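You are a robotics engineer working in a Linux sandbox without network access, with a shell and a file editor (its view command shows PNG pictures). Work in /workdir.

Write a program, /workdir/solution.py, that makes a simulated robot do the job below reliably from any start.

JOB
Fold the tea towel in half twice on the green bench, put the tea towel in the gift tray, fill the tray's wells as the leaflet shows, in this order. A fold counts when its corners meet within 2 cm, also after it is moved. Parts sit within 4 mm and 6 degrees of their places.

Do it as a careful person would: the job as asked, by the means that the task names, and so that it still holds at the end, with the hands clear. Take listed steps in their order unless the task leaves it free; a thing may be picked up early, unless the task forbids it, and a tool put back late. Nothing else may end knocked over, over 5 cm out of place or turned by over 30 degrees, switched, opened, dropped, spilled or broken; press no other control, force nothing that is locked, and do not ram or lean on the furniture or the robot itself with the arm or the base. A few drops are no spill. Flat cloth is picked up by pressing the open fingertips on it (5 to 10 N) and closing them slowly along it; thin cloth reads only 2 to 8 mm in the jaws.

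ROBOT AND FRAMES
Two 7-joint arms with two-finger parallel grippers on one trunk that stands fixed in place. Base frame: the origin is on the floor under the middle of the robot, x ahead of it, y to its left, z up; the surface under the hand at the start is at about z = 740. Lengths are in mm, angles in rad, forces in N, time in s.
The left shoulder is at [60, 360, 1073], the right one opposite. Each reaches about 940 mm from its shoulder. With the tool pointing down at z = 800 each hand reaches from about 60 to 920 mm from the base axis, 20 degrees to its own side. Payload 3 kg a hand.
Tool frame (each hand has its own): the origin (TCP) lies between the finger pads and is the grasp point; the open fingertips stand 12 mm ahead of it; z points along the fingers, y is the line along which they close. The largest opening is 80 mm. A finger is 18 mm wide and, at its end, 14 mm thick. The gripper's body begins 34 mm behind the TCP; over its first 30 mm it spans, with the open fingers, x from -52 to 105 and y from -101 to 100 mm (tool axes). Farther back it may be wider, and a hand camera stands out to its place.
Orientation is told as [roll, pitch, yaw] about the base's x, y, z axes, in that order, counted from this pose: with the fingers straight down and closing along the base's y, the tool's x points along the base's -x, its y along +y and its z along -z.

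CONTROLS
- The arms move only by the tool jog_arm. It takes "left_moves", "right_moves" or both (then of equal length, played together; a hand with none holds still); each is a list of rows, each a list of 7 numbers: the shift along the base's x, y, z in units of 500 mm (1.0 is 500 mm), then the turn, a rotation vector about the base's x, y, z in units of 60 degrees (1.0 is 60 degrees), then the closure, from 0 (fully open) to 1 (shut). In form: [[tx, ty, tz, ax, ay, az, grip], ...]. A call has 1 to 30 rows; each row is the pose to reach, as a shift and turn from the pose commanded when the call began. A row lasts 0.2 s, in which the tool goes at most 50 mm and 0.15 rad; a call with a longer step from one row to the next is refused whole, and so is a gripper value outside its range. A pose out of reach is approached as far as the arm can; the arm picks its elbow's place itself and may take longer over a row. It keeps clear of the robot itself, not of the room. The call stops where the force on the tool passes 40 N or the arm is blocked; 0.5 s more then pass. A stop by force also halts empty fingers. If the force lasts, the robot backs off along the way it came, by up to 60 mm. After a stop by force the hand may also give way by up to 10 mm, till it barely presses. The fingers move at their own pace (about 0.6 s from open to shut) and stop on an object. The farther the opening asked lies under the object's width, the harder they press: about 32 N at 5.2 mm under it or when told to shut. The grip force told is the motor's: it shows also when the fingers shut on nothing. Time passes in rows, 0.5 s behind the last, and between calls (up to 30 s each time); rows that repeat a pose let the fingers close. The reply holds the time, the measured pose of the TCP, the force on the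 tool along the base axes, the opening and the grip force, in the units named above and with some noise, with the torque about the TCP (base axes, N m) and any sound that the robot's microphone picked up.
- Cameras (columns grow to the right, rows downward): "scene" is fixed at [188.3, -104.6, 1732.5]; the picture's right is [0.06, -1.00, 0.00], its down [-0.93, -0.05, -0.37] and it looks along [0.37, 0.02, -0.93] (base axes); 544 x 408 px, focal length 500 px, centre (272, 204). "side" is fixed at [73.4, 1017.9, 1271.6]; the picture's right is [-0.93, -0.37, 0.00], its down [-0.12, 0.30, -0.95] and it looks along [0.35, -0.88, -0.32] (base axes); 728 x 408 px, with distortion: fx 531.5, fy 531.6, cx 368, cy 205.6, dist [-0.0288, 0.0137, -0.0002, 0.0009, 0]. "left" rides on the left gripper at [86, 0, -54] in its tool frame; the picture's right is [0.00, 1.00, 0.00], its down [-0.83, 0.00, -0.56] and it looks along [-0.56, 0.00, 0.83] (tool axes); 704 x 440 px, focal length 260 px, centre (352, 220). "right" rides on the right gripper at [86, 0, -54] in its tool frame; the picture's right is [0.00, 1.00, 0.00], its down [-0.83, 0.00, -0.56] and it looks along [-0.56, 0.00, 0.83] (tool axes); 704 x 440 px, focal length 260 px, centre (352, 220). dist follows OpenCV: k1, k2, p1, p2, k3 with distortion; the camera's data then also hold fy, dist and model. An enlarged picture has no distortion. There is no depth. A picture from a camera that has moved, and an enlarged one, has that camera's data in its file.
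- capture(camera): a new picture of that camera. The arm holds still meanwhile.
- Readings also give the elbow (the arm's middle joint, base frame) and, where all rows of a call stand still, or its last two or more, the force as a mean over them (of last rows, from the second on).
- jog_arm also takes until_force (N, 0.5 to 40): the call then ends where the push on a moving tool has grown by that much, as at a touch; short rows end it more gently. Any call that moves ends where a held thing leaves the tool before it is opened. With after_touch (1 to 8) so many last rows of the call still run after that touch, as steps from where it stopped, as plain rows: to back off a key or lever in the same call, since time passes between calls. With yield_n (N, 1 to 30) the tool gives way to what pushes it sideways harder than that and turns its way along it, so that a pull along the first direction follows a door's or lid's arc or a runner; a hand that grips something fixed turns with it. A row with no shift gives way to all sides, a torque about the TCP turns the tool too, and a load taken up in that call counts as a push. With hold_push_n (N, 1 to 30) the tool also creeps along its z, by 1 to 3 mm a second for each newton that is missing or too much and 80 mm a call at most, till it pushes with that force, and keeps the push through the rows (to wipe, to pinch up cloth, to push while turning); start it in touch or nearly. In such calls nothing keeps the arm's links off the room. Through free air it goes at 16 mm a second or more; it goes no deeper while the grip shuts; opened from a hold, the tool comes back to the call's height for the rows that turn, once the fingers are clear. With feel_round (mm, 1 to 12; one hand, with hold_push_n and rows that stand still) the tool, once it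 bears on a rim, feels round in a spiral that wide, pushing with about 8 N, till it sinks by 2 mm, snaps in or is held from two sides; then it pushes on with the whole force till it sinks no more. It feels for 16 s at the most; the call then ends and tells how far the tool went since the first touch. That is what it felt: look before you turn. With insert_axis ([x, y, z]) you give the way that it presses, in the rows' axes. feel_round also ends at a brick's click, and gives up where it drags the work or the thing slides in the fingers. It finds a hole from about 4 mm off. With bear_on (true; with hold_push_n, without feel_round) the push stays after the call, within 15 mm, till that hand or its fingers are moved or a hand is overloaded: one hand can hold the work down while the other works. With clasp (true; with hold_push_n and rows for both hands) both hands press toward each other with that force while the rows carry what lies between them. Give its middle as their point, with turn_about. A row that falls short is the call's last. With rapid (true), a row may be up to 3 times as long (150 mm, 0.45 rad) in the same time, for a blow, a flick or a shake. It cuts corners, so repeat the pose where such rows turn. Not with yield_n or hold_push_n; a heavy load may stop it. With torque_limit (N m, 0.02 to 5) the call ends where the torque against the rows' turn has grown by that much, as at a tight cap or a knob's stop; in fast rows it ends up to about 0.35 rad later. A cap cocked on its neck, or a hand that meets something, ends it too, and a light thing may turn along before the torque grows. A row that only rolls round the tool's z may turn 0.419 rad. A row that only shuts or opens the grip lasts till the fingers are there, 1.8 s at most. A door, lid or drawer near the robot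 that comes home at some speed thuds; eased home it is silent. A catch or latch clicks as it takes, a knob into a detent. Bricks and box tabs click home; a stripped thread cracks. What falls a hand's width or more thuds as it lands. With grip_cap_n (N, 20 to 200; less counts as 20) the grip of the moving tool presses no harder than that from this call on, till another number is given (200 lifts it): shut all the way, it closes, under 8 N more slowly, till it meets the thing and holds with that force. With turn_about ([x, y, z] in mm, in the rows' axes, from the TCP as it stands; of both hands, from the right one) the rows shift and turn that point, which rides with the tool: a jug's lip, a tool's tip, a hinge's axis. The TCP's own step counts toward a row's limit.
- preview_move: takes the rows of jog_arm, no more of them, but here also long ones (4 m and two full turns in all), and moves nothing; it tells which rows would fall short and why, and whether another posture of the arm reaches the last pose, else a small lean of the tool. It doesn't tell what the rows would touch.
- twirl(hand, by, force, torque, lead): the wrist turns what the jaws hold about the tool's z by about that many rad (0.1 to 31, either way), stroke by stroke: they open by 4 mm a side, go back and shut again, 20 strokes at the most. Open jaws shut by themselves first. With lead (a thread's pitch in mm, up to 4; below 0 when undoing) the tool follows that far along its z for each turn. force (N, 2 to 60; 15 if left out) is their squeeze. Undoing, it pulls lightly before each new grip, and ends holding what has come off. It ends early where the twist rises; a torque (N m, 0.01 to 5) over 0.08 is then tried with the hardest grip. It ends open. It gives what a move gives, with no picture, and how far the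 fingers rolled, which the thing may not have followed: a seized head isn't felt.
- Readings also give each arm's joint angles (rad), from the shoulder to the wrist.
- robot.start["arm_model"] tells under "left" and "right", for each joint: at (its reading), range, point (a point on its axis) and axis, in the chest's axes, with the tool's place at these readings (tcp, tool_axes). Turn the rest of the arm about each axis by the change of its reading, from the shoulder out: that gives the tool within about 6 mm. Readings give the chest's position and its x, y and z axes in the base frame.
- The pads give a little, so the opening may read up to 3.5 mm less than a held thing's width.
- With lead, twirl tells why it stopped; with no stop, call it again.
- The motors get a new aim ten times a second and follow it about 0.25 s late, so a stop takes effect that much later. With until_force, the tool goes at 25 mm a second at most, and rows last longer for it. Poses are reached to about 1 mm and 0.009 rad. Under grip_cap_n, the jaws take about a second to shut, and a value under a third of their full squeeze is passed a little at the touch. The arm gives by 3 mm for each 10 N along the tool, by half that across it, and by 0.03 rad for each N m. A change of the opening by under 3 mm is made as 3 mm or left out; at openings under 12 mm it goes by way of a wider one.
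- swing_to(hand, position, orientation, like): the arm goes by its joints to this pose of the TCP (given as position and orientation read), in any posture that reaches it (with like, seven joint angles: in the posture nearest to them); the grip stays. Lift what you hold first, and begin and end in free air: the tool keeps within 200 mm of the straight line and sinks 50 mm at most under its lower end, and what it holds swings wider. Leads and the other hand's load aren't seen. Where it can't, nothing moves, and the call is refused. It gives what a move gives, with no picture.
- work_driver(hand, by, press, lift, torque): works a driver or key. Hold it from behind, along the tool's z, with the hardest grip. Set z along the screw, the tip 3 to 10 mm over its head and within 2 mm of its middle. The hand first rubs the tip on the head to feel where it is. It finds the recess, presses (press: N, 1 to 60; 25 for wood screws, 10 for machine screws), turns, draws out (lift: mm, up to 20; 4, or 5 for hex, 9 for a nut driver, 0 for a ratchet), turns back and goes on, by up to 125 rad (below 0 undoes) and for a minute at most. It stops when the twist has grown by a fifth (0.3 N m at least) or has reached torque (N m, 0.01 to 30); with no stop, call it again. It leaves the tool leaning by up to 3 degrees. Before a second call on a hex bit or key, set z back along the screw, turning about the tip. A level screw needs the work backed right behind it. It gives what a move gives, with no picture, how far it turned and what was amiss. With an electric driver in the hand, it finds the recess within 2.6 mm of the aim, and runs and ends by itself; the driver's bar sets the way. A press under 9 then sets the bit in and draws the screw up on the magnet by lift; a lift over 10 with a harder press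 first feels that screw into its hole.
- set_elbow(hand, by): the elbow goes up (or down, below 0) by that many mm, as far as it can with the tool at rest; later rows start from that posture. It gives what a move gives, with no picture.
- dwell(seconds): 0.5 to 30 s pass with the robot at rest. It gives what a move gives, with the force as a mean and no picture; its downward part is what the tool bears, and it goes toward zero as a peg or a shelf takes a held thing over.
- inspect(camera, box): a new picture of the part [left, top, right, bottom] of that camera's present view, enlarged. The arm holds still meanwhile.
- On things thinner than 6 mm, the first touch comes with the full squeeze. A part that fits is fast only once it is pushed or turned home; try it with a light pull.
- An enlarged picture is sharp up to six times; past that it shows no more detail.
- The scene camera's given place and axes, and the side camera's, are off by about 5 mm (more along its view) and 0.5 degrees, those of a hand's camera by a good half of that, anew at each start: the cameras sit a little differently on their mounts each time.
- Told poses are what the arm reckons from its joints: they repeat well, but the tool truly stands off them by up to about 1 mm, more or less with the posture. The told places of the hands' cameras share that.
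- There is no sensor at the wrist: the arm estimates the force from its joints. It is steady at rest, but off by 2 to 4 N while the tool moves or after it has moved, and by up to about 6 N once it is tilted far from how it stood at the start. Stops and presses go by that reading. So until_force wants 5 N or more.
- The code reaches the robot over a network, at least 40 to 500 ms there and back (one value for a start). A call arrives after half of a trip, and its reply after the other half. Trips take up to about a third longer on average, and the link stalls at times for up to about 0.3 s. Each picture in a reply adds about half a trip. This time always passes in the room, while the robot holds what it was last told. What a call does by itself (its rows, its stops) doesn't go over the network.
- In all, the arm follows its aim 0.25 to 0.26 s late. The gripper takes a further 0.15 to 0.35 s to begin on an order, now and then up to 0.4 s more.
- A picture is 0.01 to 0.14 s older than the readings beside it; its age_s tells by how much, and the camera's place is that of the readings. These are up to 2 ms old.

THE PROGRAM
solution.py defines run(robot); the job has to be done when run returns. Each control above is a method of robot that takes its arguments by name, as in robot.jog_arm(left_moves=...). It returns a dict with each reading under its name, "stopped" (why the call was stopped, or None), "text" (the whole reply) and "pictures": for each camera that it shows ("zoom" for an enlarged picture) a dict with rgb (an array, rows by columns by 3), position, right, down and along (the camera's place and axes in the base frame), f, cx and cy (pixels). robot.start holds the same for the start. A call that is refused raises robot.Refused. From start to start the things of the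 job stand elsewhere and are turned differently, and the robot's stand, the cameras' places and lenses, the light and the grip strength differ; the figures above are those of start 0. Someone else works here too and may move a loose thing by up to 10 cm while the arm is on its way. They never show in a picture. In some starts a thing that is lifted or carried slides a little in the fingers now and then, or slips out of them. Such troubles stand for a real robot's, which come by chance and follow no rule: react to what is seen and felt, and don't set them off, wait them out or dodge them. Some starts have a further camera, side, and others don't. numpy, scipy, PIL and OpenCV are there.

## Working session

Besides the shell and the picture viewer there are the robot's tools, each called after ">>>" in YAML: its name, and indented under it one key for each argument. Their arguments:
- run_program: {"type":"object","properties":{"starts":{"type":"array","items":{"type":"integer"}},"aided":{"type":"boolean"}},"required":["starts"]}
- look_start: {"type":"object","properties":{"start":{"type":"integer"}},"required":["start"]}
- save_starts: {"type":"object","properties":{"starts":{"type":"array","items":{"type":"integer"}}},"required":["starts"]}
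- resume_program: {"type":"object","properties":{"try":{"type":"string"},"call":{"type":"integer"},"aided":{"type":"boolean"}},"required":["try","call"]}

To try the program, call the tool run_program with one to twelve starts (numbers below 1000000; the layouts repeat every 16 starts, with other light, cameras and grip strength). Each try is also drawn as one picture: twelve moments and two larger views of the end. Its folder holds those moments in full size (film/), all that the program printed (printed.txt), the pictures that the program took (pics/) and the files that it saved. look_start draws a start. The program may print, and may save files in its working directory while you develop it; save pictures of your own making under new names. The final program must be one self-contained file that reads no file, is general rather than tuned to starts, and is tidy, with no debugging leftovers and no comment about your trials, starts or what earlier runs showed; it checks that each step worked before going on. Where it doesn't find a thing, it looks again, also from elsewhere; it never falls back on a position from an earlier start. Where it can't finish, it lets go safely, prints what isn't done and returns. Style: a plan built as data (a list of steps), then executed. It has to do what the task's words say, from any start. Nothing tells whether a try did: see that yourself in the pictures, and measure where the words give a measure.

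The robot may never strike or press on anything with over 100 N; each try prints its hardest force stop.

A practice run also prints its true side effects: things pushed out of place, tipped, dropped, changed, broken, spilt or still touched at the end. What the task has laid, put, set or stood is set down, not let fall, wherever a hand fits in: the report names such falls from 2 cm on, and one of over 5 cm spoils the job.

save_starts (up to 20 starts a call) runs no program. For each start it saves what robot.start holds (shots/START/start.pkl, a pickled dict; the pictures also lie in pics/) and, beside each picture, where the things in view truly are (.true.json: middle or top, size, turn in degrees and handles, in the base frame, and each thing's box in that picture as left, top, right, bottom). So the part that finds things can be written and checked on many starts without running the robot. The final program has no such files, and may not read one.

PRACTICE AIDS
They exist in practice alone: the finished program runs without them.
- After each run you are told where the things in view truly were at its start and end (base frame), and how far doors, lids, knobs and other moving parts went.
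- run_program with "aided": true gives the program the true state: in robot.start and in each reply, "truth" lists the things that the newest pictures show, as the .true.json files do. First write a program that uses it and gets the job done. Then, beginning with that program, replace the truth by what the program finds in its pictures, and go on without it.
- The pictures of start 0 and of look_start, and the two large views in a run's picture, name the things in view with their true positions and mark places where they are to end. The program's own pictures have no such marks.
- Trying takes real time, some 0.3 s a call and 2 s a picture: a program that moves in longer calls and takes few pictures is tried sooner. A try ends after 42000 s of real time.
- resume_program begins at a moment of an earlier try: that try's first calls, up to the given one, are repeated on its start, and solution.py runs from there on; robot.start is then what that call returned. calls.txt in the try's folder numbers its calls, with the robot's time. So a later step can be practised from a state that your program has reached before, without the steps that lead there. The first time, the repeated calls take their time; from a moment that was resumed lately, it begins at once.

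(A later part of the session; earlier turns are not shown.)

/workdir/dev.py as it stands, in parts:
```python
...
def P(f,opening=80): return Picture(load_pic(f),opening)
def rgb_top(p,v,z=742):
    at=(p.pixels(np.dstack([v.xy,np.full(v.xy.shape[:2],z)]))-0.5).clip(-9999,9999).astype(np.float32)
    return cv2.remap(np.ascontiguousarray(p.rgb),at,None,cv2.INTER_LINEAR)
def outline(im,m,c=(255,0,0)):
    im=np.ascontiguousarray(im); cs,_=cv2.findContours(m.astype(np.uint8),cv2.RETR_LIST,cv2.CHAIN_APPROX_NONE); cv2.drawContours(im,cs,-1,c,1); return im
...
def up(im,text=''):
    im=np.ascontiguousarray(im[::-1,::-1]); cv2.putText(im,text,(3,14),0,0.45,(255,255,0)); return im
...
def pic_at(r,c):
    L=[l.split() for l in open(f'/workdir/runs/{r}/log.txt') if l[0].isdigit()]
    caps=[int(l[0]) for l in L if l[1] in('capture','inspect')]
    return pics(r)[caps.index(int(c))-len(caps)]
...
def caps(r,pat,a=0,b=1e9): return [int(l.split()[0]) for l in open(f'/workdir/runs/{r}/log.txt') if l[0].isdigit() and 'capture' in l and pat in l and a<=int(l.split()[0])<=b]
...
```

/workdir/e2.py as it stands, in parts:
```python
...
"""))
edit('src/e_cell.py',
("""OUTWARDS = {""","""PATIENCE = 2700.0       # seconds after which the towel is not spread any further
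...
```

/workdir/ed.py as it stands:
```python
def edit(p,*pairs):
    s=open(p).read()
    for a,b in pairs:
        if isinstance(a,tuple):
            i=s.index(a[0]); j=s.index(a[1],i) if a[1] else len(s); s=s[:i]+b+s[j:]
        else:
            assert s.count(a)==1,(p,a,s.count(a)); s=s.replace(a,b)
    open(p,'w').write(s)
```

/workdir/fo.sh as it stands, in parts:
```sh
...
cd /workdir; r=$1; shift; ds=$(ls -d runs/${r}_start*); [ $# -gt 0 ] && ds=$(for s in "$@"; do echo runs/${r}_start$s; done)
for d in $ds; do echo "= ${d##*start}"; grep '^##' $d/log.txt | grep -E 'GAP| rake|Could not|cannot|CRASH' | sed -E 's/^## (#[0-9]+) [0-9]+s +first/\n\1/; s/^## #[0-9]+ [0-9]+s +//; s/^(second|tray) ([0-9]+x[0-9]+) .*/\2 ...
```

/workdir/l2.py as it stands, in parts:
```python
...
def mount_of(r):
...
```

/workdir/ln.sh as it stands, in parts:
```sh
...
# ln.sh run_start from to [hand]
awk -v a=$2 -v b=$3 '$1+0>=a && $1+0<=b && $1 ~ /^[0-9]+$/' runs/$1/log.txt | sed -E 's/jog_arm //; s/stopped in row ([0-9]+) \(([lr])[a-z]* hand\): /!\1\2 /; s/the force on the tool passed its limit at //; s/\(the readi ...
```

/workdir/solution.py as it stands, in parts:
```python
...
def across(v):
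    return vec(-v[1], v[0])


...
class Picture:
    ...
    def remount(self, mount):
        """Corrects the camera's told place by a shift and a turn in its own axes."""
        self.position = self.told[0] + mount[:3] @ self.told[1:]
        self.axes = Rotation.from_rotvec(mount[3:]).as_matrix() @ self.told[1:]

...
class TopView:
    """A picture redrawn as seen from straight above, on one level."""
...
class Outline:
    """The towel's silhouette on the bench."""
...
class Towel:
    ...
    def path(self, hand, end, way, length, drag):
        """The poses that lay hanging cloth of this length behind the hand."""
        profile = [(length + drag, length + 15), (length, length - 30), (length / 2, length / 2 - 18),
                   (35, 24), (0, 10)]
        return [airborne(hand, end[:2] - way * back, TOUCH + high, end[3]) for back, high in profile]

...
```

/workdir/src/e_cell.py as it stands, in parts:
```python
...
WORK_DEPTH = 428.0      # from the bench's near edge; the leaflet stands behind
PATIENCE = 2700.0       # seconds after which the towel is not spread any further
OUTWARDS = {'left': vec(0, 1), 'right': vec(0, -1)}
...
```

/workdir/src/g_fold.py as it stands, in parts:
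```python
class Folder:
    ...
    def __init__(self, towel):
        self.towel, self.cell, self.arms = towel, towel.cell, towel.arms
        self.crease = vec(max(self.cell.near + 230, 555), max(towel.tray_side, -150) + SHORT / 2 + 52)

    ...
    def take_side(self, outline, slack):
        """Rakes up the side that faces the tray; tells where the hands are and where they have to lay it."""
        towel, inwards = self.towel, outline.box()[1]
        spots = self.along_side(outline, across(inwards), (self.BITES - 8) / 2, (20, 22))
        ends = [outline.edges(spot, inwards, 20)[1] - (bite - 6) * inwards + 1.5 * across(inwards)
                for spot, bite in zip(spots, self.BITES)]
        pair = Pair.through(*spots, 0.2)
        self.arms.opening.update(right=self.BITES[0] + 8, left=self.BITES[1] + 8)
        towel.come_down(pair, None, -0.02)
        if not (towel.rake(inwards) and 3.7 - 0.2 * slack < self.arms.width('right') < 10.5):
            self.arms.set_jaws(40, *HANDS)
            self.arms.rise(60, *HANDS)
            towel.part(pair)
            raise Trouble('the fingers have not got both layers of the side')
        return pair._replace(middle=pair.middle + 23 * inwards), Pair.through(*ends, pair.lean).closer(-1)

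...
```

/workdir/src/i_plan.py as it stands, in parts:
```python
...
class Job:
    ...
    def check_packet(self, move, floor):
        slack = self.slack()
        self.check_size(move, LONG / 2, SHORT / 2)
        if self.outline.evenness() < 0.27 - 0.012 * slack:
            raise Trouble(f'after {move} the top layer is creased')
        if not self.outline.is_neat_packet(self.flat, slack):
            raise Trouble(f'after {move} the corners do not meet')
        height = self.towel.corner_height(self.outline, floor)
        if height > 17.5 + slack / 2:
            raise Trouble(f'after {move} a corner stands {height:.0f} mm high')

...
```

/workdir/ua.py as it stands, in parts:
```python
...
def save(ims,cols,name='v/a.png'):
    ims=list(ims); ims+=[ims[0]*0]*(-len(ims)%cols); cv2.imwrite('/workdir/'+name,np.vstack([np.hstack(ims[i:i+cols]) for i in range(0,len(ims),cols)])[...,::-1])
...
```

>>> run_program:
  starts: [212,215,216,217,219,223,224,225,226,228,229,230]
  aided: true

```text
start 212: the program crashed; ended at 1422 s after 519 calls; force stops 5, the hardest at 84 N; side effects: none; picture: runs/170_start212/film.png
truly, at the start (base frame, mm): tea towel middle [423.0, 206.0, 757.0], its own corners [[384.0, 122.0, 741.0], [470.0, 91.0, 741.0], [375.0, 312.0, 741.0], [327.0, 231.0, 748.0]], 29% lying open; green bench top [595.0, 50.0, 740.0], turned 90.0 degrees; gift tray top [400.0, -193.0, 744.0], turned 90.0 degrees; copper cup middle [655.0, -164.0, 770.0], turned 138.0 degrees; copper cup middle [638.0, 12.0, 770.0], turned -98.0 degrees; tea tin middle [488.0, -8.0, 775.0], turned 15.0 degrees; pocket flask middle [665.0, -290.0, 820.0], turned -115.0 degrees; gift tray middle [400.0, -230.0, 757.0], turned -90.0 degrees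; gift leaflet middle [842.0, -63.0, 873.0], turned -93.0 degrees
truly, at the end (base frame, mm): tea towel middle [451.0, 356.0, 743.0], its own corners [[470.0, 123.0, 745.0], [307.0, 144.0, 751.0], [348.0, 550.0, 772.0], [457.0, 511.0, 743.0]], 67% lying open; green bench top [595.0, 50.0, 740.0], turned 90.0 degrees; gift tray top [400.0, -193.0, 744.0], turned 90.0 degrees; copper cup middle [655.0, -164.0, 770.0], turned 138.0 degrees; copper cup middle [443.0, -515.0, 770.0], turned -96.0 degrees; tea tin middle [352.0, -515.0, 775.0], turned 16.0 degrees; pocket flask middle [665.0, -290.0, 820.0], turned -115.0 degrees
Traceback (most recent call last):
  File "solution.py", line 2065, in run
    raise RuntimeError('end of test')
RuntimeError: end of test

start 215: the program crashed; ended at 1414 s after 592 calls; force stops 2, the hardest at 52 N; side effects: none; picture: runs/170_start215/film.png
truly, at the start (base frame, mm): tea towel middle [551.0, 345.0, 758.0], its own corners [[474.0, 295.0, 741.0], [547.0, 245.0, 741.0], [571.0, 463.0, 741.0], [491.0, 441.0, 748.0]], 27% lying open; green bench top [645.0, 100.0, 740.0], turned 90.0 degrees; gift tray top [450.0, -143.0, 744.0], turned 90.0 degrees; copper cup middle [656.0, -18.0, 770.0], turned 32.0 degrees; copper cup middle [499.0, 68.0, 770.0], turned -149.0 degrees; tea tin middle [680.0, -127.0, 775.0], turned 78.0 degrees; pocket flask middle [647.0, -230.0, 820.0], turned -120.0 degrees; gift tray middle [450.0, -180.0, 757.0], turned -90.0 degrees; gift leaflet middle [871.0, 72.0, 873.0], turned -81.0 degrees
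truly, at the end (base frame, mm): tea towel middle [460.0, 327.0, 742.0], its own corners [[495.0, 99.0, 749.0], [337.0, 114.0, 760.0], [320.0, 557.0, 741.0], [483.0, 546.0, 745.0]], 73% lying open; green bench top [645.0, 100.0, 740.0], turned 90.0 degrees; gift tray top [450.0, -143.0, 744.0], turned 90.0 degrees; copper cup middle [688.0, -100.0, 770.0], turned 33.0 degrees; copper cup middle [584.0, -467.0, 770.0], turned -147.0 degrees; tea tin middle [494.0, -466.0, 775.0], turned 78.0 degrees; pocket flask middle [373.0, -467.0, 820.0], turned -122.0 degrees
Traceback (most recent call last):
  File "solution.py", line 2065, in run
    raise RuntimeError('end of test')
RuntimeError: end of test

start 216: the program crashed; ended at 1463 s after 594 calls; force stops 0; side effects: none; picture: runs/170_start216/film.png
truly, at the start (base frame, mm): tea towel middle [589.0, 252.0, 759.0], its own corners [[551.0, 177.0, 741.0], [627.0, 156.0, 741.0], [574.0, 331.0, 741.0], [508.0, 360.0, 741.0]], 26% lying open; green bench top [745.0, 0.0, 740.0], turned 90.0 degrees; gift tray top [550.0, -243.0, 744.0], turned 90.0 degrees; copper cup middle [661.0, -61.0, 770.0], turned 137.0 degrees; copper cup middle [758.0, -226.0, 770.0], turned -139.0 degrees; tea tin middle [805.0, -10.0, 775.0], turned 116.0 degrees; pocket flask middle [777.0, -418.0, 820.0], turned 134.0 degrees; gift tray middle [550.0, -280.0, 757.0], turned -90.0 degrees
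truly, at the end (base frame, mm): tea towel middle [632.0, 270.0, 742.0], its own corners [[761.0, 500.0, 741.0], [475.0, 487.0, 741.0], [486.0, 44.0, 751.0], [788.0, 61.0, 741.0]], 93% lying open; green bench top [745.0, 0.0, 740.0], turned 90.0 degrees; gift tray top [550.0, -243.0, 744.0], turned 90.0 degrees; copper cup middle [556.0, -567.0, 770.0], turned 139.0 degrees; copper cup middle [758.0, -226.0, 770.0], turned -139.0 degrees; tea tin middle [647.0, -567.0, 775.0], turned 94.0 degrees; pocket flask middle [436.0, -566.0, 820.0], turned 133.0 degrees
Traceback (most recent call last):
  File "solution.py", line 2065, in run
    raise RuntimeError('end of test')
RuntimeError: end of test

start 217: the program crashed; ended at 1431 s after 551 calls; force stops 0; side effects: none; picture: runs/170_start217/film.png
truly, at the start (base frame, mm): tea towel middle [618.0, 42.0, 757.0], its own corners [[529.0, 1.0, 741.0], [578.0, -73.0, 741.0], [661.0, 151.0, 741.0], [642.0, 190.0, 741.0]], 26% lying open; green bench top [795.0, -100.0, 740.0], turned 90.0 degrees; gift tray top [600.0, -343.0, 744.0], turned 90.0 degrees; copper cup middle [803.0, -203.0, 770.0], turned -45.0 degrees; copper cup middle [733.0, -113.0, 770.0], turned -43.0 degrees; tea tin middle [883.0, -505.0, 775.0], turned 59.0 degrees; pocket flask middle [805.0, -440.0, 820.0], turned 115.0 degrees
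truly, at the end (base frame, mm): tea towel middle [656.0, 214.0, 745.0], its own corners [[510.0, 439.0, 742.0], [794.0, 385.0, 747.0], [805.0, 1.0, 741.0], [536.0, -9.0, 741.0]], 81% lying open; green bench top [795.0, -100.0, 740.0], turned 90.0 degrees; gift tray top [600.0, -343.0, 744.0], turned 90.0 degrees; copper cup middle [698.0, -680.0, 770.0], turned -44.0 degrees; copper cup middle [548.0, -605.0, 770.0], turned -44.0 degrees; tea tin middle [607.0, -680.0, 775.0], turned 85.0 degrees; pocket flask middle [487.0, -678.0, 820.0], turned 113.0 degrees
Traceback (most recent call last):
  File "solution.py", line 2065, in run
    raise RuntimeError('end of test')
RuntimeError: end of test

start 219: the program crashed; ended at 1524 s after 591 calls; force stops 0; side effects: none; picture: runs/170_start219/film.png
truly, at the start (base frame, mm): tea towel middle [606.0, 225.0, 758.0], its own corners [[545.0, 158.0, 741.0], [632.0, 135.0, 741.0], [597.0, 332.0, 741.0], [502.0, 305.0, 742.0]], 28% lying open; green bench top [795.0, -50.0, 740.0], turned 90.0 degrees; gift tray top [600.0, -293.0, 744.0], turned 90.0 degrees; copper cup middle [757.0, -24.0, 770.0], turned 55.0 degrees; copper cup middle [895.0, -396.0, 770.0], turned 104.0 degrees; tea tin middle [797.0, -208.0, 775.0], turned 108.0 degrees; pocket flask middle [798.0, -326.0, 820.0], turned 95.0 degrees; gift tray middle [600.0, -330.0, 757.0], turned -90.0 degrees; gift leaflet middle [957.0, -23.0, 873.0], turned -89.0 degrees
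truly, at the end (base frame, mm): tea towel middle [655.0, 188.0, 744.0], its own corners [[518.0, 419.0, 746.0], [773.0, 385.0, 749.0], [776.0, -33.0, 763.0], [532.0, -17.0, 755.0]], 79% lying open; green bench top [795.0, -50.0, 740.0], turned 90.0 degrees; gift tray top [600.0, -293.0, 744.0], turned 90.0 degrees; copper cup middle [634.0, -553.0, 770.0], turned 33.0 degrees; copper cup middle [484.0, -628.0, 770.0], turned 103.0 degrees; tea tin middle [694.0, -628.0, 775.0], turned 109.0 degrees; pocket flask middle [574.0, -627.0, 820.0], turned 93.0 degrees
Traceback (most recent call last):
  File "solution.py", line 2065, in run
    raise RuntimeError('end of test')
RuntimeError: end of test

start 223: the program crashed; ended at 1527 s after 607 calls; force stops 2, the hardest at 50 N; side effects: none; picture: runs/170_start223/film.png
truly, at the start (base frame, mm): tea towel middle [606.0, 340.0, 758.0], its own corners [[534.0, 270.0, 741.0], [620.0, 225.0, 742.0], [624.0, 464.0, 741.0], [575.0, 510.0, 741.0]], 26% lying open; green bench top [695.0, 100.0, 740.0], turned 90.0 degrees; gift tray top [500.0, -143.0, 744.0], turned 90.0 degrees; copper cup middle [704.0, -73.0, 770.0], turned -81.0 degrees; copper cup middle [662.0, 34.0, 770.0], turned -51.0 degrees; tea tin middle [755.0, -294.0, 775.0], turned 1.0 degrees; pocket flask middle [725.0, -217.0, 820.0], turned -85.0 degrees; gift tray middle [500.0, -180.0, 757.0], turned -90.0 degrees
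truly, at the end (base frame, mm): tea towel middle [565.0, 291.0, 744.0], its own corners [[679.0, 526.0, 743.0], [424.0, 502.0, 741.0], [431.0, 65.0, 755.0], [694.0, 83.0, 741.0]], 79% lying open; green bench top [695.0, 100.0, 740.0], turned 90.0 degrees; gift tray top [500.0, -143.0, 744.0], turned 90.0 degrees; copper cup middle [594.0, -462.0, 770.0], turned -80.0 degrees; copper cup middle [685.0, -462.0, 770.0], turned -54.0 degrees; tea tin middle [385.0, -463.0, 775.0], turned 24.0 degrees; pocket flask middle [475.0, -463.0, 820.0], turned -83.0 degrees
Traceback (most recent call last):
  File "solution.py", line 2065, in run
    raise RuntimeError('end of test')
RuntimeError: end of test

start 224: the program crashed; ended at 1604 s after 606 calls; force stops 2, the hardest at 48 N; side effects: none; picture: runs/170_start224/film.png
truly, at the start (base frame, mm): tea towel middle [498.0, 166.0, 758.0], its own corners [[425.0, 119.0, 741.0], [477.0, 52.0, 741.0], [505.0, 241.0, 741.0], [437.0, 270.0, 742.0]], 26% lying open; green bench top [695.0, -50.0, 740.0], turned 90.0 degrees; gift tray top [500.0, -293.0, 744.0], turned 90.0 degrees; copper cup middle [760.0, -293.0, 770.0], turned -135.0 degrees; copper cup middle [707.0, -95.0, 770.0], turned 84.0 degrees; tea tin middle [729.0, -210.0, 775.0], turned -135.0 degrees; pocket flask middle [740.0, -418.0, 820.0], turned -178.0 degrees; gift tray middle [500.0, -330.0, 757.0], turned -90.0 degrees
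truly, at the end (base frame, mm): tea towel middle [450.0, 258.0, 746.0], its own corners [[639.0, 177.0, 741.0], [422.0, 15.0, 741.0], [580.0, 346.0, 759.0], [373.0, 522.0, 741.0]], 54% lying open; green bench top [695.0, -50.0, 740.0], turned 90.0 degrees; gift tray top [500.0, -293.0, 744.0], turned 90.0 degrees; copper cup middle [760.0, -293.0, 770.0], turned -135.0 degrees; copper cup middle [601.0, -607.0, 770.0], turned 83.0 degrees; tea tin middle [512.0, -606.0, 775.0], turned -137.0 degrees; pocket flask middle [392.0, -606.0, 820.0], turned -176.0 degrees
Traceback (most recent call last):
  File "solution.py", line 2065, in run
    raise RuntimeError('end of test')
RuntimeError: end of test

start 225: the program crashed; ended at 1491 s after 583 calls; force stops 4, the hardest at 68 N; side effects: none; picture: runs/170_start225/film.png
truly, at the start (base frame, mm): tea towel middle [582.0, 227.0, 761.0], its own corners [[524.0, 174.0, 741.0], [620.0, 85.0, 760.0], [581.0, 300.0, 741.0], [516.0, 327.0, 741.0]], 23% lying open; green bench top [695.0, 50.0, 740.0], turned 90.0 degrees; gift tray top [500.0, -193.0, 744.0], turned 90.0 degrees; copper cup middle [716.0, -289.0, 770.0], turned -160.0 degrees; copper cup middle [691.0, -25.0, 770.0], turned 61.0 degrees; tea tin middle [722.0, -112.0, 775.0], turned 131.0 degrees; pocket flask middle [613.0, 61.0, 820.0], turned 61.0 degrees; gift tray middle [500.0, -230.0, 757.0], turned -90.0 degrees
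truly, at the end (base frame, mm): tea towel middle [537.0, 427.0, 751.0], its own corners [[500.0, 473.0, 741.0], [549.0, 242.0, 741.0], [515.0, 238.0, 745.0], [580.0, 442.0, 743.0]], 35% lying open; green bench top [695.0, 50.0, 740.0], turned 90.0 degrees; gift tray top [500.0, -193.0, 744.0], turned 90.0 degrees; copper cup middle [716.0, -289.0, 770.0], turned -160.0 degrees; copper cup middle [478.0, -519.0, 770.0], turned 58.0 degrees; tea tin middle [388.0, -519.0, 775.0], turned 131.0 degrees; pocket flask middle [568.0, -519.0, 820.0], turned 64.0 degrees
Traceback (most recent call last):
  File "solution.py", line 2065, in run
    raise RuntimeError('end of test')
RuntimeError: end of test

start 226: the program crashed; ended at 1402 s after 558 calls; force stops 1, the hardest at 40 N; side effects: none; picture: runs/170_start226/film.png
truly, at the start (base frame, mm): tea towel middle [667.0, 248.0, 759.0], its own corners [[600.0, 189.0, 741.0], [662.0, 140.0, 741.0], [646.0, 371.0, 741.0], [665.0, 402.0, 741.0]], 25% lying open; green bench top [795.0, 50.0, 740.0], turned 90.0 degrees; gift tray top [600.0, -193.0, 744.0], turned 90.0 degrees; copper cup middle [806.0, -86.0, 770.0], turned -12.0 degrees; copper cup middle [777.0, 85.0, 770.0], turned -46.0 degrees; tea tin middle [791.0, -183.0, 775.0], turned -96.0 degrees; pocket flask middle [907.0, -266.0, 820.0], turned -160.0 degrees; gift tray middle [600.0, -230.0, 757.0], turned -90.0 degrees
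truly, at the end (base frame, mm): tea towel middle [673.0, 196.0, 745.0], its own corners [[511.0, -24.0, 741.0], [762.0, -15.0, 742.0], [778.0, 426.0, 741.0], [595.0, 412.0, 741.0]], 74% lying open; green bench top [795.0, 50.0, 740.0], turned 90.0 degrees; gift tray top [600.0, -193.0, 744.0], turned 90.0 degrees; copper cup middle [690.0, -510.0, 770.0], turned -12.0 degrees; copper cup middle [781.0, -510.0, 770.0], turned -44.0 degrees; tea tin middle [601.0, -511.0, 775.0], turned -97.0 degrees; pocket flask middle [480.0, -510.0, 820.0], turned -157.0 degrees
Traceback (most recent call last):
  File "solution.py", line 2065, in run
    raise RuntimeError('end of test')
RuntimeError: end of test

start 228: the program crashed; ended at 1538 s after 608 calls; force stops 4, the hardest at 74 N; side effects: none; picture: runs/170_start228/film.png
truly, at the start (base frame, mm): tea towel middle [423.0, 206.0, 757.0], its own corners [[384.0, 122.0, 741.0], [470.0, 91.0, 741.0], [375.0, 312.0, 741.0], [327.0, 231.0, 748.0]], 29% lying open; green bench top [595.0, 50.0, 740.0], turned 90.0 degrees; gift tray top [400.0, -193.0, 744.0], turned 90.0 degrees; copper cup middle [655.0, -164.0, 770.0], turned 138.0 degrees; copper cup middle [638.0, 12.0, 770.0], turned -98.0 degrees; tea tin middle [488.0, -8.0, 775.0], turned 15.0 degrees; pocket flask middle [665.0, -290.0, 820.0], turned -115.0 degrees; gift tray middle [400.0, -230.0, 757.0], turned -90.0 degrees; gift leaflet middle [842.0, -63.0, 873.0], turned -93.0 degrees
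truly, at the end (base frame, mm): tea towel middle [395.0, -203.0, 750.0], its own corners [[288.0, -133.0, 747.0], [289.0, -119.0, 758.0], [287.0, -132.0, 758.0], [291.0, -132.0, 746.0]], 25% lying open; green bench top [595.0, 50.0, 740.0], turned 90.0 degrees; gift tray top [400.0, -193.0, 744.0], turned 90.0 degrees; copper cup middle [655.0, -164.0, 770.0], turned 138.0 degrees; copper cup middle [440.0, -523.0, 770.0], turned -98.0 degrees; tea tin middle [350.0, -523.0, 775.0], turned 14.0 degrees; pocket flask middle [665.0, -290.0, 820.0], turned -115.0 degrees
Traceback (most recent call last):
  File "solution.py", line 2065, in run
    raise RuntimeError('end of test')
RuntimeError: end of test

start 229: the program crashed; ended at 1426 s after 545 calls; force stops 0; side effects: none; picture: runs/170_start229/film.png
truly, at the start (base frame, mm): tea towel middle [630.0, 260.0, 760.0], its own corners [[572.0, 206.0, 741.0], [625.0, 150.0, 745.0], [634.0, 376.0, 741.0], [561.0, 388.0, 741.0]], 26% lying open; green bench top [745.0, 0.0, 740.0], turned 90.0 degrees; gift tray top [550.0, -243.0, 744.0], turned 90.0 degrees; copper cup middle [668.0, 50.0, 770.0], turned -118.0 degrees; copper cup middle [748.0, -82.0, 770.0], turned 30.0 degrees; tea tin middle [806.0, 41.0, 775.0], turned -99.0 degrees; pocket flask middle [802.0, -287.0, 820.0], turned 8.0 degrees; gift tray middle [550.0, -280.0, 757.0], turned -90.0 degrees
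truly, at the end (base frame, mm): tea towel middle [555.0, 263.0, 742.0], its own corners [[417.0, 493.0, 741.0], [581.0, 487.0, 749.0], [582.0, 36.0, 742.0], [439.0, 52.0, 754.0]], 75% lying open; green bench top [745.0, 0.0, 740.0], turned 90.0 degrees; gift tray top [550.0, -243.0, 744.0], turned 90.0 degrees; copper cup middle [740.0, -567.0, 770.0], turned -118.0 degrees; copper cup middle [560.0, -567.0, 770.0], turned 31.0 degrees; tea tin middle [650.0, -567.0, 775.0], turned -55.0 degrees; pocket flask middle [441.0, -567.0, 820.0], turned 8.0 degrees
Traceback (most recent call last):
  File "solution.py", line 2065, in run
    raise RuntimeError('end of test')
RuntimeError: end of test

start 230: the program crashed; ended at 1461 s after 578 calls; force stops 3, the hardest at 79 N; side effects: none; picture: runs/170_start230/film.png
truly, at the start (base frame, mm): tea towel middle [489.0, 155.0, 758.0], its own corners [[401.0, 120.0, 741.0], [460.0, 44.0, 741.0], [520.0, 268.0, 741.0], [532.0, 320.0, 741.0]], 28% lying open; green bench top [695.0, -50.0, 740.0], turned 90.0 degrees; gift tray top [500.0, -293.0, 744.0], turned 90.0 degrees; copper cup middle [791.0, -48.0, 770.0], turned 67.0 degrees; copper cup middle [595.0, -82.0, 770.0], turned 21.0 degrees; tea tin middle [729.0, -366.0, 775.0], turned -179.0 degrees; pocket flask middle [743.0, -196.0, 820.0], turned 31.0 degrees; gift tray middle [500.0, -330.0, 757.0], turned -90.0 degrees; gift leaflet middle [949.0, -79.0, 873.0], turned -87.0 degrees
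truly, at the end (base frame, mm): tea towel middle [454.0, 52.0, 742.0], its own corners [[349.0, -104.0, 744.0], [347.0, 216.0, 742.0], [348.0, 215.0, 744.0], [358.0, -94.0, 764.0]], 49% lying open; green bench top [695.0, -50.0, 740.0], turned 90.0 degrees; gift tray top [500.0, -293.0, 744.0], turned 90.0 degrees; copper cup middle [688.0, -623.0, 770.0], turned 67.0 degrees; copper cup middle [598.0, -623.0, 770.0], turned 18.0 degrees; tea tin middle [388.0, -623.0, 775.0], turned -176.0 degrees; pocket flask middle [479.0, -622.0, 820.0], turned 31.0 degrees
Traceback (most recent call last):
  File "solution.py", line 2065, in run
    raise RuntimeError('end of test')
RuntimeError: end of test
```

```bash
cd /workdir; for d in runs/170_*; do echo -n "${d: -3}:"; grep '^##' $d/log.txt | grep -E " rake| >|Could not" | sed -E 's/^## #[0-9]+ ([0-9]+s) +rake/\n  \1 rake/; s/^## #[0-9]+ [0-9]+s +//; s/Could not [^:]*: (after the (second fold|move to the tray) )?/!/; s/the fingers have not got both layers of the side/RAKE/; s/the corners do not meet/C/; s/>laid (y[^ ]*).*/L\1/; s/>fold/F/; s/>tray/\n       T/; s/>tip -0.0/t/; s/>height /h/; s/, /,/; s/!again.//; s/>//' | tr '\n' '~' | sed -E 's/~~/\n/g; s/~/ /g'; echo; done
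```

```text
212:   820s rake [2.9,5.8] 232 Ly-4,10,1 t28 F y-3,18,8 x-3,-2,2 z1,2,6,11 GAP 21 rot3 w176 l227 sh-2,6 e33 h9.5 PASS
       T y-1,14,0 x-2,1,-1 z5,6,13,12 GAP 17 rot1 w175 l235 sh2,8 e31 h13.6 PASS

215:!the copper cup is not between the fingers.
  664s rake [2.7,2.9] 284 !RAKE. 
216:   887s rake [2.0,8.0] 376 Ly3,-10,-16 t45 F y2,-4,-10 x0,-12,-9 z1,2,13,14 GAP 19 rot0 w168 l239 sh2,1 e36 h13.1 PASS
       T y2,-5,-7 x-2,-10,-8 z5,6,15,16 GAP 15 rot0 w164 l239 sh5,-1 e35 h14.4 PASS

217:   607s rake [2.6,12.2] 428 !RAKE.
  1041s rake [3.7,8.1] 428 Ly1,0,-9 t28 F y2,3,-2 x2,-13,-9 z1,3,8,12 GAP 16 rot4 w166 l234 sh1,1 e35 h10.6 PASS
       T y3,2,6 x1,-6,-7 z5,9,10,14 GAP 13 rot1 w137 l211 sh8,-2 e17 !the top layer is creased. 
219:   1123s rake [2.6,5.5] 424 Ly0,4,-11 t28 F y1,6,1 x1,-3,-5 z2,4,1,12 GAP 12 rot4 w172 l233 sh-0,2 e37 h12.8 PASS
       T y3,1,-1 x-1,-4,-6 z6,8,7,17 GAP 13 rot3 w161 l235 sh4,-5 e30 h12.0 PASS

223:   791s rake [3.0,4.8] 324 Ly-2,-2,-14 t45 F y-2,4,-4 x2,-15,-7 z1,3,9,16 GAP 19 rot1 w169 l234 sh1,2 e35 h11.4 PASS
       T y0,-3,-10 x2,-12,-9 z5,7,13,18 GAP 19 rot6 w169 l236 sh3,1 e35 h10.8 PASS

224:   668s rake [2.5,4.5] 332 Ly7,16,5 t28 F y6,17,11 x-1,-8,-4 z2,4,5,12 GAP 19 rot4 w173 l231 sh1,-0 e35 h12.2 PASS
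       T y2,7,1 x-4,-10,-9 z8,10,9,16 GAP 12 rot10 w154 l236 sh5,-11 e27 !the top layer is creased.
  1318s rake [2.9,3.2] 332 !RAKE. 
225:   490s rake [2.9,4.6] 328 Ly-7,8,-3 t45 F y-6,14,2 x-2,-2,1 z1,2,9,10 GAP 21 rot4 w173 l227 sh0,6 e35 h11.3 PASS
       T y1,16,3 x-1,3,0 z5,7,15,11 GAP 19 rot-2 w174 l230 sh1,5 e34 h12.2 PASS
   1172s rake [3.0,5.2] 328 Ly-1,-1,-6 t28 F y0,7,0 x0,-11,-8 z1,3,8,13 GAP 15 rot3 w172 l232 sh-0,4 e34 h11.9 PASS
       T y0,-3,-15 x0,-11,-15 z5,12,19,13 GAP 23 rot-2 w175 l240 sh1,13 e31 !C. 
226:   584s rake [3.4,3.8] 420 Ly-3,3,-3 t45 F y-4,9,1 x1,-13,-16 z1,3,8,5 GAP 20 rot4 w168 l257 sh-14,1 e33 !the towel measures 268 by 176 mm.
  922s rake [3.8,3.2] 420 !RAKE.
  1197s rake [2.8,7.0] 420 Ly1,-7,-7 t28 F y1,-1,-4 x0,-8,-2 z1,7,12,12 GAP 14 rot12 w166 l251 sh-16,10 e33 !the towel measures 263 by 182 mm. 
228:   493s rake [2.9,2.9] 230 !RAKE.
  968s rake [2.9,8.6] 230 Ly3,12,5 t28 F y2,14,9 x2,-6,2 z1,2,6,11 GAP 16 rot2 w171 l234 sh2,-0 e35 h13.0 PASS
       T y2,2,0 x0,-2,2 z6,8,14,16 GAP 10 rot-1 w169 l234 sh2,-2 e36 h15.0 PASS
   1413s rake [3.2,5.0] 230 Ly-4,9,-3 t45 F y-4,18,5 x-3,-6,-3 z2,3,10,13 GAP 23 rot3 w176 l229 sh3,5 e35 h14.7 PASS
       T y-1,13,0 x-3,-2,-4 z6,7,18,18 GAP 18 rot-0 w177 l234 sh4,8 e35 !C. 
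229:   767s rake [3.1,6.2] 380 Ly-1,5,-3 t28 F y-1,9,4 x2,-9,-3 z1,3,9,11 GAP 16 rot4 w168 l231 sh2,1 e36 h10.8 PASS
       T y3,2,-11 x1,-8,-12 z5,6,15,10 GAP 20 rot1 w175 l238 sh2,9 e33 h11.8 PASS

230:   933s rake [2.1,4.9] 328 Ly-3,-5,-14 t28 F y-2,-2,-8 x2,-11,-8 z1,6,9,13 GAP 16 rot4 w171 l238 sh1,1 e37 h12.6 PASS
       T y2,3,0 x2,-3,-3 z5,10,11,14 GAP 9  rot0 w165 l236 sh3,-4 e36 h12.1 PASS
   1444s rake [2.7,3.0] 328 !RAKE. 
```

```bash
cd /workdir; cat fs.sh; grep -H -E "force on the tool|passed|[0-9]+ N" runs/170_*/log.txt | grep -v -E "grown|until" | sed -E 's/runs\/170_start//; s/\/log.txt//' | cut -c1-400 | head -8
```

```text
#!/bin/bash
# fs.sh run : hard force stops
for d in runs/$1_start*; do grep -E 'passed its limit' $d/log.txt | grep -v '^##' | sed -E 's/jog_arm //; s/stopped in row ([0-9]+) \(([lr])[a-z]* hand\): /!\1\2 /; s/the force on the tool passed its limit at //; s/\(the readings[^|]*//; s/; the commanded[^|]*//' | cut -c1-${W:-230} | head -${N:-4} | sed "s/^/${d##*start}: /"; done
212:47 jog_arm set_aside>stand>lower t=112 stopped in row 3 (right hand): the force on the tool changed by as much as was asked; the commanded pose now lies on the row's line, as far along as the tool got | l [380 660 1080] F[-1 -2 0] w80.0 J-0.0,-0.4,-0.7,-0.3,-0.5 | r [352 -515 799] F[0 -2 2] w42.2 J-0.6,0.1,0.1,-0.1,-0.4
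212:73 jog_arm set_aside>stand>lower t=175 stopped in row 3 (right hand): the force on the tool changed by as much as was asked; the commanded pose now lies on the row's line, as far along as the tool got | l [380 660 1080] F[1 -1 -1] w80.0 J-0.0,-0.4,-0.7,-0.3,-0.5 | r [442 -515 790] F[1 -3 3] w49.6 J-0.3,0.3,-0.1,0.1,-0.5
212:## #94 218s start 307x205 a31 k3.2 N356 F359 R120 L130 z[7,0,0,0] 
212:116 jog_arm spread>open_out>stretch_and_lay t=297 stopped in row 8 (left hand): the force on the tool changed by as much as was asked; the commanded pose now lies on the row's line, as far along as the tool got | l [676 518 1068] F[-0 -6 -1] w3.8 J-0.1,0.3,-0.2,0.1,-1.9 | r [676 114 1066] F[-0 -0 2] w6.7 J0.7,0.7,-0.1,0.0,-0.9
212:163 jog_arm open_out>turn_open>stretch_and_lay t=443 stopped in row 4 (left hand): the force on the tool changed by as much as was asked; the commanded pose now lies on the row's line, as far along as the tool got | l [329 526 1073] F[-1 -4 -2] w2.9 J-0.9,-0.8,0.3,0.2,0.8 | r [329 153 1071] F[-0 2 0] w2.6 J0.9,0.1,0.2,-0.0,-0.5
212:## #172 465s open_out 455x297 a80 k2.3 N103 F-2 R74 L59 z[0,0,9,0] 
212:175 jog_arm pleat>press>touch_down t=476 stopped in row 9 (left hand): the force on the tool changed by as much as was asked; the commanded pose now lies on the row's line, as far along as the tool got | l [403 483 755] F[-1 -2 3] w45.4 J-0.4,0.3,0.0,-0.1,-1.9 | r [389 139 754] F[1 -1 2] w45.8 J0.8,0.7,0.1,-0.2,-0.4
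212:## #190 517s lay_afresh 463x332 a102 k2.3 N71 F-8 R-6 L-1 z[0,0,0,3] 
```

```bash
cd /workdir; W=215 N=5 ./fs.sh 170
```

```text
212: 226 take_hold>pleat>press t=605 !3l 66 N | l [347 551 754] F[2 -1 0] w35.8 J-0.7,0.3,0.0,-0.4,-1.9 | r [338 152 754] F[-0 -2 3] w35.5 J1.0,0.7,0.1,-0.2,-0.4
212: 249 take_hold>pleat>press t=669 !3l 54 N | l [376 554 754] F[-2 -1 11] w42.2 J-0.7,0.4,0.1,-0.4,-1.8 | r [356 134 754] F[0 -3 4] w33.6 J0.9,0.6,0.1,-0.2,-0.3
212: 263 take_hold>pleat>press t=706 !3l 84 N | l [340 538 754] F[-0 -3 -1] w36.2 J-0.7,0.3,-0.0,-0.6,-1.7 | r [340 139 754] F[1 -1 4] w35.8 J1.0,0.6,0.1,-0.1,-0.5
212: 268 take_hold>pleat>press t=720 !3l 62 N | l [340 538 754] F[-0 -0 -0] w41.9 J-0.7,0.3,-0.0,-0.6,-1.7 | r [340 139 777] F[-1 -3 1] w2.2 J1.0,0.6,0.1,-0.1,-0.5
212: 509 take_hold>pleat>press t=1394 !3l 64 N | l [292 538 754] F[-3 -5 21] w43.5 J-0.7,0.3,0.1,0.3,-2.4 | r [336 161 754] F[-1 -0 1] w41.0 J0.9,0.7,0.2,-0.3,-0.4
215: 258 take_hold>pleat>press t=577 !3l 52 N | l [421 506 754] F[0 -0 5] w34.4 J-0.4,0.4,-0.0,0.0,-1.9 | r [431 121 754] F[-2 0 1] w36.8 J0.7,0.7,0.2,-0.3,-0.5
215: 543 take_hold>pleat>press t=1308 !7l 51 N | l [419 502 754] F[0 -1 3] w2.5 J-0.3,0.4,-0.0,0.1,-1.9 | r [443 117 754] F[-0 -1 0] w2.5 J0.9,0.7,0.0,-0.0,-0.7
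223: 214 turn_open>unpleat>press t=476 !5l 40 N | l [683 478 752] F[-0 -1 0] w26.7 J-0.2,0.8,-0.0,0.0,-1.8 | r [687 112 756] F[1 -2 -0] w48.0 J0.5,1.2,0.2,-0.2,-0.8
223: 302 take_hold>pleat>press t=701 !7l 50 N | l [404 499 754] F[0 -2 12] w2.7 J-0.5,0.4,0.0,-0.4,-1.7 | r [401 107 754] F[1 -0 -1] w2.4 J0.9,0.6,0.0,-0.0,-0.6
224: 160 take_tips>pinch>set_jaws t=389 !1r 40 N | l [537 552 763] F[1 -1 1] w2.9 J-0.1,0.5,-0.2,0.3,-2.2 | r [404 211 753] F[1 -0 -1] w3.6 J1.0,0.8,0.0,-0.0,0.1
224: 471 take_hold>pleat>press t=1223 !7l 48 N | l [407 478 755] F[0 1 1] w2.7 J-0.4,0.3,0.0,-0.2,-1.8 | r [401 80 773] F[2 0 -1] w2.5 J0.9,0.6,0.0,-0.1,-0.6
225: 396 take_hold>pleat>press t=993 !7l 54 N | l [446 508 754] F[-2 0 -1] w2.5 J-0.3,0.4,-0.0,0.0,-1.9 | r [454 114 754] F[2 2 1] w2.5 J0.9,0.7,-0.1,0.1,-0.8
225: 428 take_hold>pleat>press t=1076 !3l 68 N | l [408 501 754] F[-1 0 0] w36.1 J-0.3,0.4,-0.0,0.3,-2.2 | r [405 102 754] F[2 -0 1] w35.9 J1.0,0.6,-0.1,0.1,-0.7
225: 429 take_hold>pleat>set_jaws t=1077 !1l 56 N | l [409 502 754] F[-2 3 0] w26.6 J-0.3,0.4,-0.0,0.3,-2.2 | r [405 103 754] F[3 -1 2] w26.1 J1.0,0.6,-0.1,0.1,-0.7
225: 433 take_hold>pleat>press t=1083 !3l 61 N | l [409 503 754] F[-2 1 2] w46.2 J-0.3,0.4,-0.0,0.3,-2.2 | r [406 104 754] F[2 2 -1] w45.8 J1.0,0.6,-0.1,0.1,-0.7
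226: 405 take_tips>pinch>set_jaws t=996 !1l 40 N | l [682 320 752] F[-1 -3 1] w2.4 J-0.2,0.8,0.2,-0.3,-1.4 | r [420 -331 1077] F[-0 -1 -1] w80.0 J0.2,-0.6,-0.1,-0.1,0.2
228: 332 take_hold>pleat>press t=836 !4l 57 N | l [343 551 755] F[2 -1 0] w31.3 J-0.5,0.3,0.0,0.5,-2.5 | r [359 132 755] F[-0 -1 2] w31.7 J0.7,0.7,0.3,-0.4,-0.3
228: 346 take_hold>pleat>press t=873 !4l 48 N | l [340 538 754] F[1 -2 1] w25.9 J-0.4,0.3,0.0,0.7,-2.7 | r [339 137 755] F[-0 -0 0] w26.3 J0.9,0.6,0.2,-0.3,-0.3
228: 519 take_hold>pleat>press t=1309 !3l 74 N | l [395 506 755] F[1 -0 -1] w36.0 J-0.4,0.3,-0.0,0.0,-2.0 | r [393 144 756] F[-0 -1 2] w36.0 J0.9,0.7,0.1,-0.1,-0.5
228: 524 take_hold>pleat>press t=1322 !3l 66 N | l [396 505 754] F[-3 -4 24] w43.6 J-0.4,0.3,-0.0,0.0,-2.0 | r [394 144 775] F[-0 -1 -0] w2.2 J0.9,0.6,0.1,-0.1,-0.5
230: 345 take_hold>pleat>press t=845 !7l 57 N | l [415 479 754] F[-2 -2 11] w2.5 J-0.3,0.4,-0.0,0.0,-1.9 | r [416 82 754] F[-0 -2 1] w2.5 J1.1,0.6,-0.2,0.3,-0.9
230: 533 take_hold>pleat>press t=1340 !3l 68 N | l [410 483 754] F[2 -1 -0] w35.7 J-0.5,0.4,0.0,-0.3,-1.7 | r [410 84 755] F[-1 -2 2] w35.7 J0.7,0.6,0.2,-0.3,-0.5
230: 539 take_hold>pleat>press t=1355 !3l 79 N | l [412 482 754] F[0 -2 0] w43.1 J-0.4,0.4,0.0,-0.3,-1.7 | r [410 85 754] F[-1 -2 4] w43.1 J0.7,0.6,0.2,-0.3,-0.5
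```

```bash
cd /workdir; cat > f2.py <<'E'
import glob,re,numpy as np,collections
R=[]
for d in sorted(glob.glob('runs/1[4-7][0-9]_*')):
    try: L=[l for l in open(d+'/log.txt') if l[0].isdigit()]
    except FileNotFoundError: continue
    for i,l in enumerate(L):
        m=re.search(r'row (\d+) \((\w)\w* hand\): the force on the tool passed its limit at (\d+)',l)
        if 'pleat>press t=' in l and 'unpleat' not in l:
            for h in 'lr':
                g=lambda s:re.search(r'\| '+h+r' \[([^\]]*)\] F\[([^\]]*)\] w([\d.]*)',s)
                a,b=g(L[i-1]),g(l)
                if not a or not b: continue
                p=np.array(a[1].split(),float)
                if p[2]<765 and float(a[3])>20:
                    R.append((int(d[5:8]),h=='l',np.hypot(p[0]-60,p[1]-(360 if h=='l' else -360)),float(a[3]),int(m[3]) if m and m[2]==h else 0,int(m[1]) if m else 0,float(a[2].split()[2]),p[2],'changed' in L[i-1] and f'({h}' in L[i-1]))
        elif m and int(m[3])>70: print(d[5:],l.split()[2],m[3])
R=np.array(R,float); print(len(R)); print(sorted(R[R[:,4]>0,4].astype(int).tolist()))
for h in 1,0:
    for a,b in (0,320),(320,360),(360,400),(400,450),(450,550),(550,650),(650,999):
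        s=R[(R[:,1]==h)&(R[:,2]>=a)&(R[:,2]<b)]
        if len(s): print('lr'[1-h],a,len(s),(s[:,4]>0).sum(),s[:,4].max(),end=' | ')
    print()
s=R[(R[:,1]==1)&(R[:,2]<420)]
for a,b in (20,42),(42,48),(48,53),(53,58),(58,99): t=s[(s[:,3]>=a)&(s[:,3]<b)]; print('open',a,len(t),(t[:,4]>0).sum(),collections.Counter(t[t[:,4]>0,5].astype(int).tolist()))
for a,b in (-9,2),(2,5),(5,9),(9,99): t=s[(s[:,6]>=a)&(s[:,6]<b)]; print('F',a,len(t),(t[:,4]>0).sum())
for a in 0,1: t=s[s[:,8]==a]; print('stoppedlast',a,len(t),(t[:,4]>0).sum())
print([(int(k),int((s[:,0]==k).sum()),int((s[s[:,0]==k,4]>0).sum())) for k in np.unique(s[:,0])])
E
python3 f2.py; grep -E "^(26[0-9]) " runs/170_start212/log.txt | sed -E 's/jog_arm //; s/stopped in row ([0-9]+) \(([lr])[a-z]* hand\): /!\1\2 /; s/the force on the tool (passed its limit at|changed by as much as was asked)//; s/; the commanded[^|]*//; s/J[-0-9.,]*//g' | cut -c1-330
```

```text
1848
[44, 46, 48, 48, 48, 48, 48, 49, 50, 51, 51, 51, 52, 52, 53, 53, 53, 54, 54, 54, 55, 55, 55, 55, 55, 56, 56, 56, 56, 57, 57, 57, 58, 59, 59, 61, 61, 61, 62, 62, 62, 63, 64, 65, 66, 66, 66, 67, 68, 68, 70, 71, 71, 74, 79, 84, 87]
l 0 9 4 65.0 | l 320 63 25 84.0 | l 360 108 25 87.0 | l 400 191 3 61.0 | l 450 280 0 0.0 | l 550 204 0 0.0 | l 650 64 0 0.0 | 
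r 320 5 0 0.0 | r 360 9 0 0.0 | r 400 12 0 0.0 | r 450 14 0 0.0 | r 550 323 0 0.0 | r 650 566 0 0.0 | 
open 20 13 1 Counter({3: 1})
open 42 106 34 Counter({3: 19, 7: 7, 6: 3, 4: 3, 5: 1, 2: 1})
open 48 8 0 Counter()
open 53 45 21 Counter({3: 16, 5: 2, 4: 2, 7: 1})
open 58 85 1 Counter({3: 1})
F -9 77 25
F 2 91 20
F 5 58 7
F 9 31 5
stoppedlast 0 229 53
stoppedlast 1 28 4
[(159, 38, 6), (162, 36, 11), (163, 51, 9), (164, 11, 0), (165, 45, 8), (166, 16, 4), (170, 60, 19)]
260 take_hem>come_down>travel t=700  | l [340 538 956] F[-1 -2 -0] w46.1  | r [340 139 953] F[-0 0 2] w46.1 
261 take_hem>come_down>follow t=702  | l [340 538 764] F[-2 -3 -0] w46.1  | r [340 139 762] F[-0 -2 1] w46.1 
262 pleat>press>touch_down t=705  | l [340 538 755] F[0 -3 -0] w46.1  | r [340 139 754] F[0 0 5] w46.1 
263 take_hold>pleat>press t=706 !3l  84 N (the readings are from after the stop)| l [340 538 754] F[-0 -3 -1] w36.2  | r [340 139 754] F[1 -1 4] w35.8 
264 take_hold>pleat>set_jaws t=712  | l [341 538 754] F[-2 -2 3] w0.0  | r [340 139 754] F[2 -1 2] w2.2 
265 lay_afresh>take_hem>take_hold t=714  | l [341 539 774] F[0 -1 -1] w0.0  | r [341 139 777] F[-0 -2 2] w2.2 
266 lay_afresh>take_hem>take_hold t=716  | l [340 538 760] F[-0 -1 -2] w56.0  | r [340 139 777] F[-1 -3 2] w2.2 
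267 pleat>press>touch_down t=718 !9l | l [340 539 754] F[-0 -4 4] w56.0  | r [340 139 777] F[-1 -2 1] w2.2 
268 take_hold>pleat>press t=720 !3l  62 N (the readings are from after the stop)| l [340 538 754] F[-0 -0 -0] w41.9  | r [340 139 777] F[-1 -3 1] w2.2 
269 take_hold>pleat>set_jaws t=722  | l [340 540 754] F[-0 -4 6] w2.6  | r [340 139 777] F[-1 -4 0] w2.2 
```

```bash
cd /workdir; cat > /tmp/e.py <<'E'
import sys; sys.path.insert(0,'/workdir')
from ed import edit
edit('src/g_fold.py',("+ 1.5 * across(inwards)","- 2.5 * across(inwards)"),("self.cell.near + 230, 555","self.cell.near + 237, 555"))
edit('src/e_cell.py',("PATIENCE = 2700.0","PATIENCE = 5200.0"))
E
python3 /tmp/e.py; cat src/[a-y]_*.py > solution.py; python3 -m py_compile solution.py; python3 -m pyflakes solution.py; awk 'length>121' solution.py | head -3; wc solution.py; cp -r src old/src_171; diff <(cat old/src_169/[a-y]_*.py) solution.py | grep '^>' | cut -c1-135; python3 - <<'E'
from dev import *
r='170_start226'; from l2 import mount_of
from u5 import top,save
mt=mount_of(r); ims=[]
for c in caps(r,'fold_again>packet>outline'):
    f=pic_at(r,c); p=P(f); p.remount(mt); v=TopView(p,(380,80),(720,380),744,1.0); v2=TopView(p,(400,80),(720,380),744,1.0)
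    ims.append(up(outline(rgb_top(p,v,744),np.pad(Outline(v2).mask,((20,0),(0,0))))))
save(ims,2)
E
```

```text
 1849 10979 94163 solution.py
>         """How far the packet's top corner, which was the flat towel's near right one, is off its place both ways."""
>         waves = self.pattern((along, -out), (54, 64.5)) / flat.pattern((axis, -across(axis)), (54, 56))
>         return np.angle(waves) * CHECK / (2 * math.pi)
>     def is_neat_packet(self, flat, slack):
>         """Whether, at the open corner, the packet is not rumpled and no layer sticks out or falls short."""
>         wider = math.dist(*self.edges(middle - 85 * along, out, 20)) - SHORT / 2
>         longer = math.dist(*self.edges(middle + 55 * out, along, 20)) - LONG / 2
>         return (-3 * slack < wider < 15.7 + slack and longer < 14.5 + slack
>                 and all(np.abs(self.top_layer_shift(flat)) < vec(6.7, 10) + slack))
> 
>     def evenness(self):
>         """How well the stripes of the packet's top layer run on to its edges."""
>         middle, along, _ = self.packet_axes()
>         return min(np.abs(self.stripes(middle - 40 * along, 140, angles + turn)).max() for turn in (0, math.pi / 2))
> PATIENCE = 5200.0       # seconds after which the towel is not spread any further
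>         middle, axis, length, width = outline.box()
>                 or not (436 if done else 395) < length < 495 or width < 195
>                 or len(done) > 4 and math.dist(*outline.edges(middle, axis)) < LONG - 18):
>         self.crease = vec(max(self.cell.near + 237, 555), max(towel.tray_side, -150) + SHORT / 2 + 52)
>         ends = [outline.edges(spot, inwards, 20)[1] - (bite - 6) * inwards - 2.5 * across(inwards)
>                 for spot, bite in zip(spots, self.BITES)]
>         self.towel.follow(*(pair.poses(high, 16, -0.033) for high in (60, 22, 10)), rest=1, opening=0, within=20)
>     GENTLY = 14.0       # the step from row to row at which a part that meets the bench stays on its foot
>         self.go(self.errand.way, step=self.GENTLY if self.errand.is_low() else 45, rest=1)
> FOLDINGS = 12           # how often the towel is folded afresh at the most
> MARGIN = 6.0            # by which the checks on the packet are stricter than need be
>         self.check_packet('the second fold', BENCH)
>         """The checks keep a margin to what the job allows, except at the last attempt."""
>         return MARGIN if self.attempts >= FOLDINGS or self.cell.arms.time() > PATIENCE - 450 else 0.0
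>     def check_packet(self, move, floor):
>         slack = self.slack()
>         if self.outline.evenness() < 0.27 - 0.012 * slack:
>             raise Trouble(f'after {move} the top layer is creased')
>         if not self.outline.is_neat_packet(self.flat, slack):
>         if height > 17.5 + slack / 2:
>         self.check_packet('the move to the tray', TRAY_FLOOR)
>     Step('fold the towel in half', Job.fold_once, 1, FOLDINGS),
>     Step('put the towel in the tray', Job.put_in_tray, 4, FOLDINGS),
python3.13: No module named pyflakes
```

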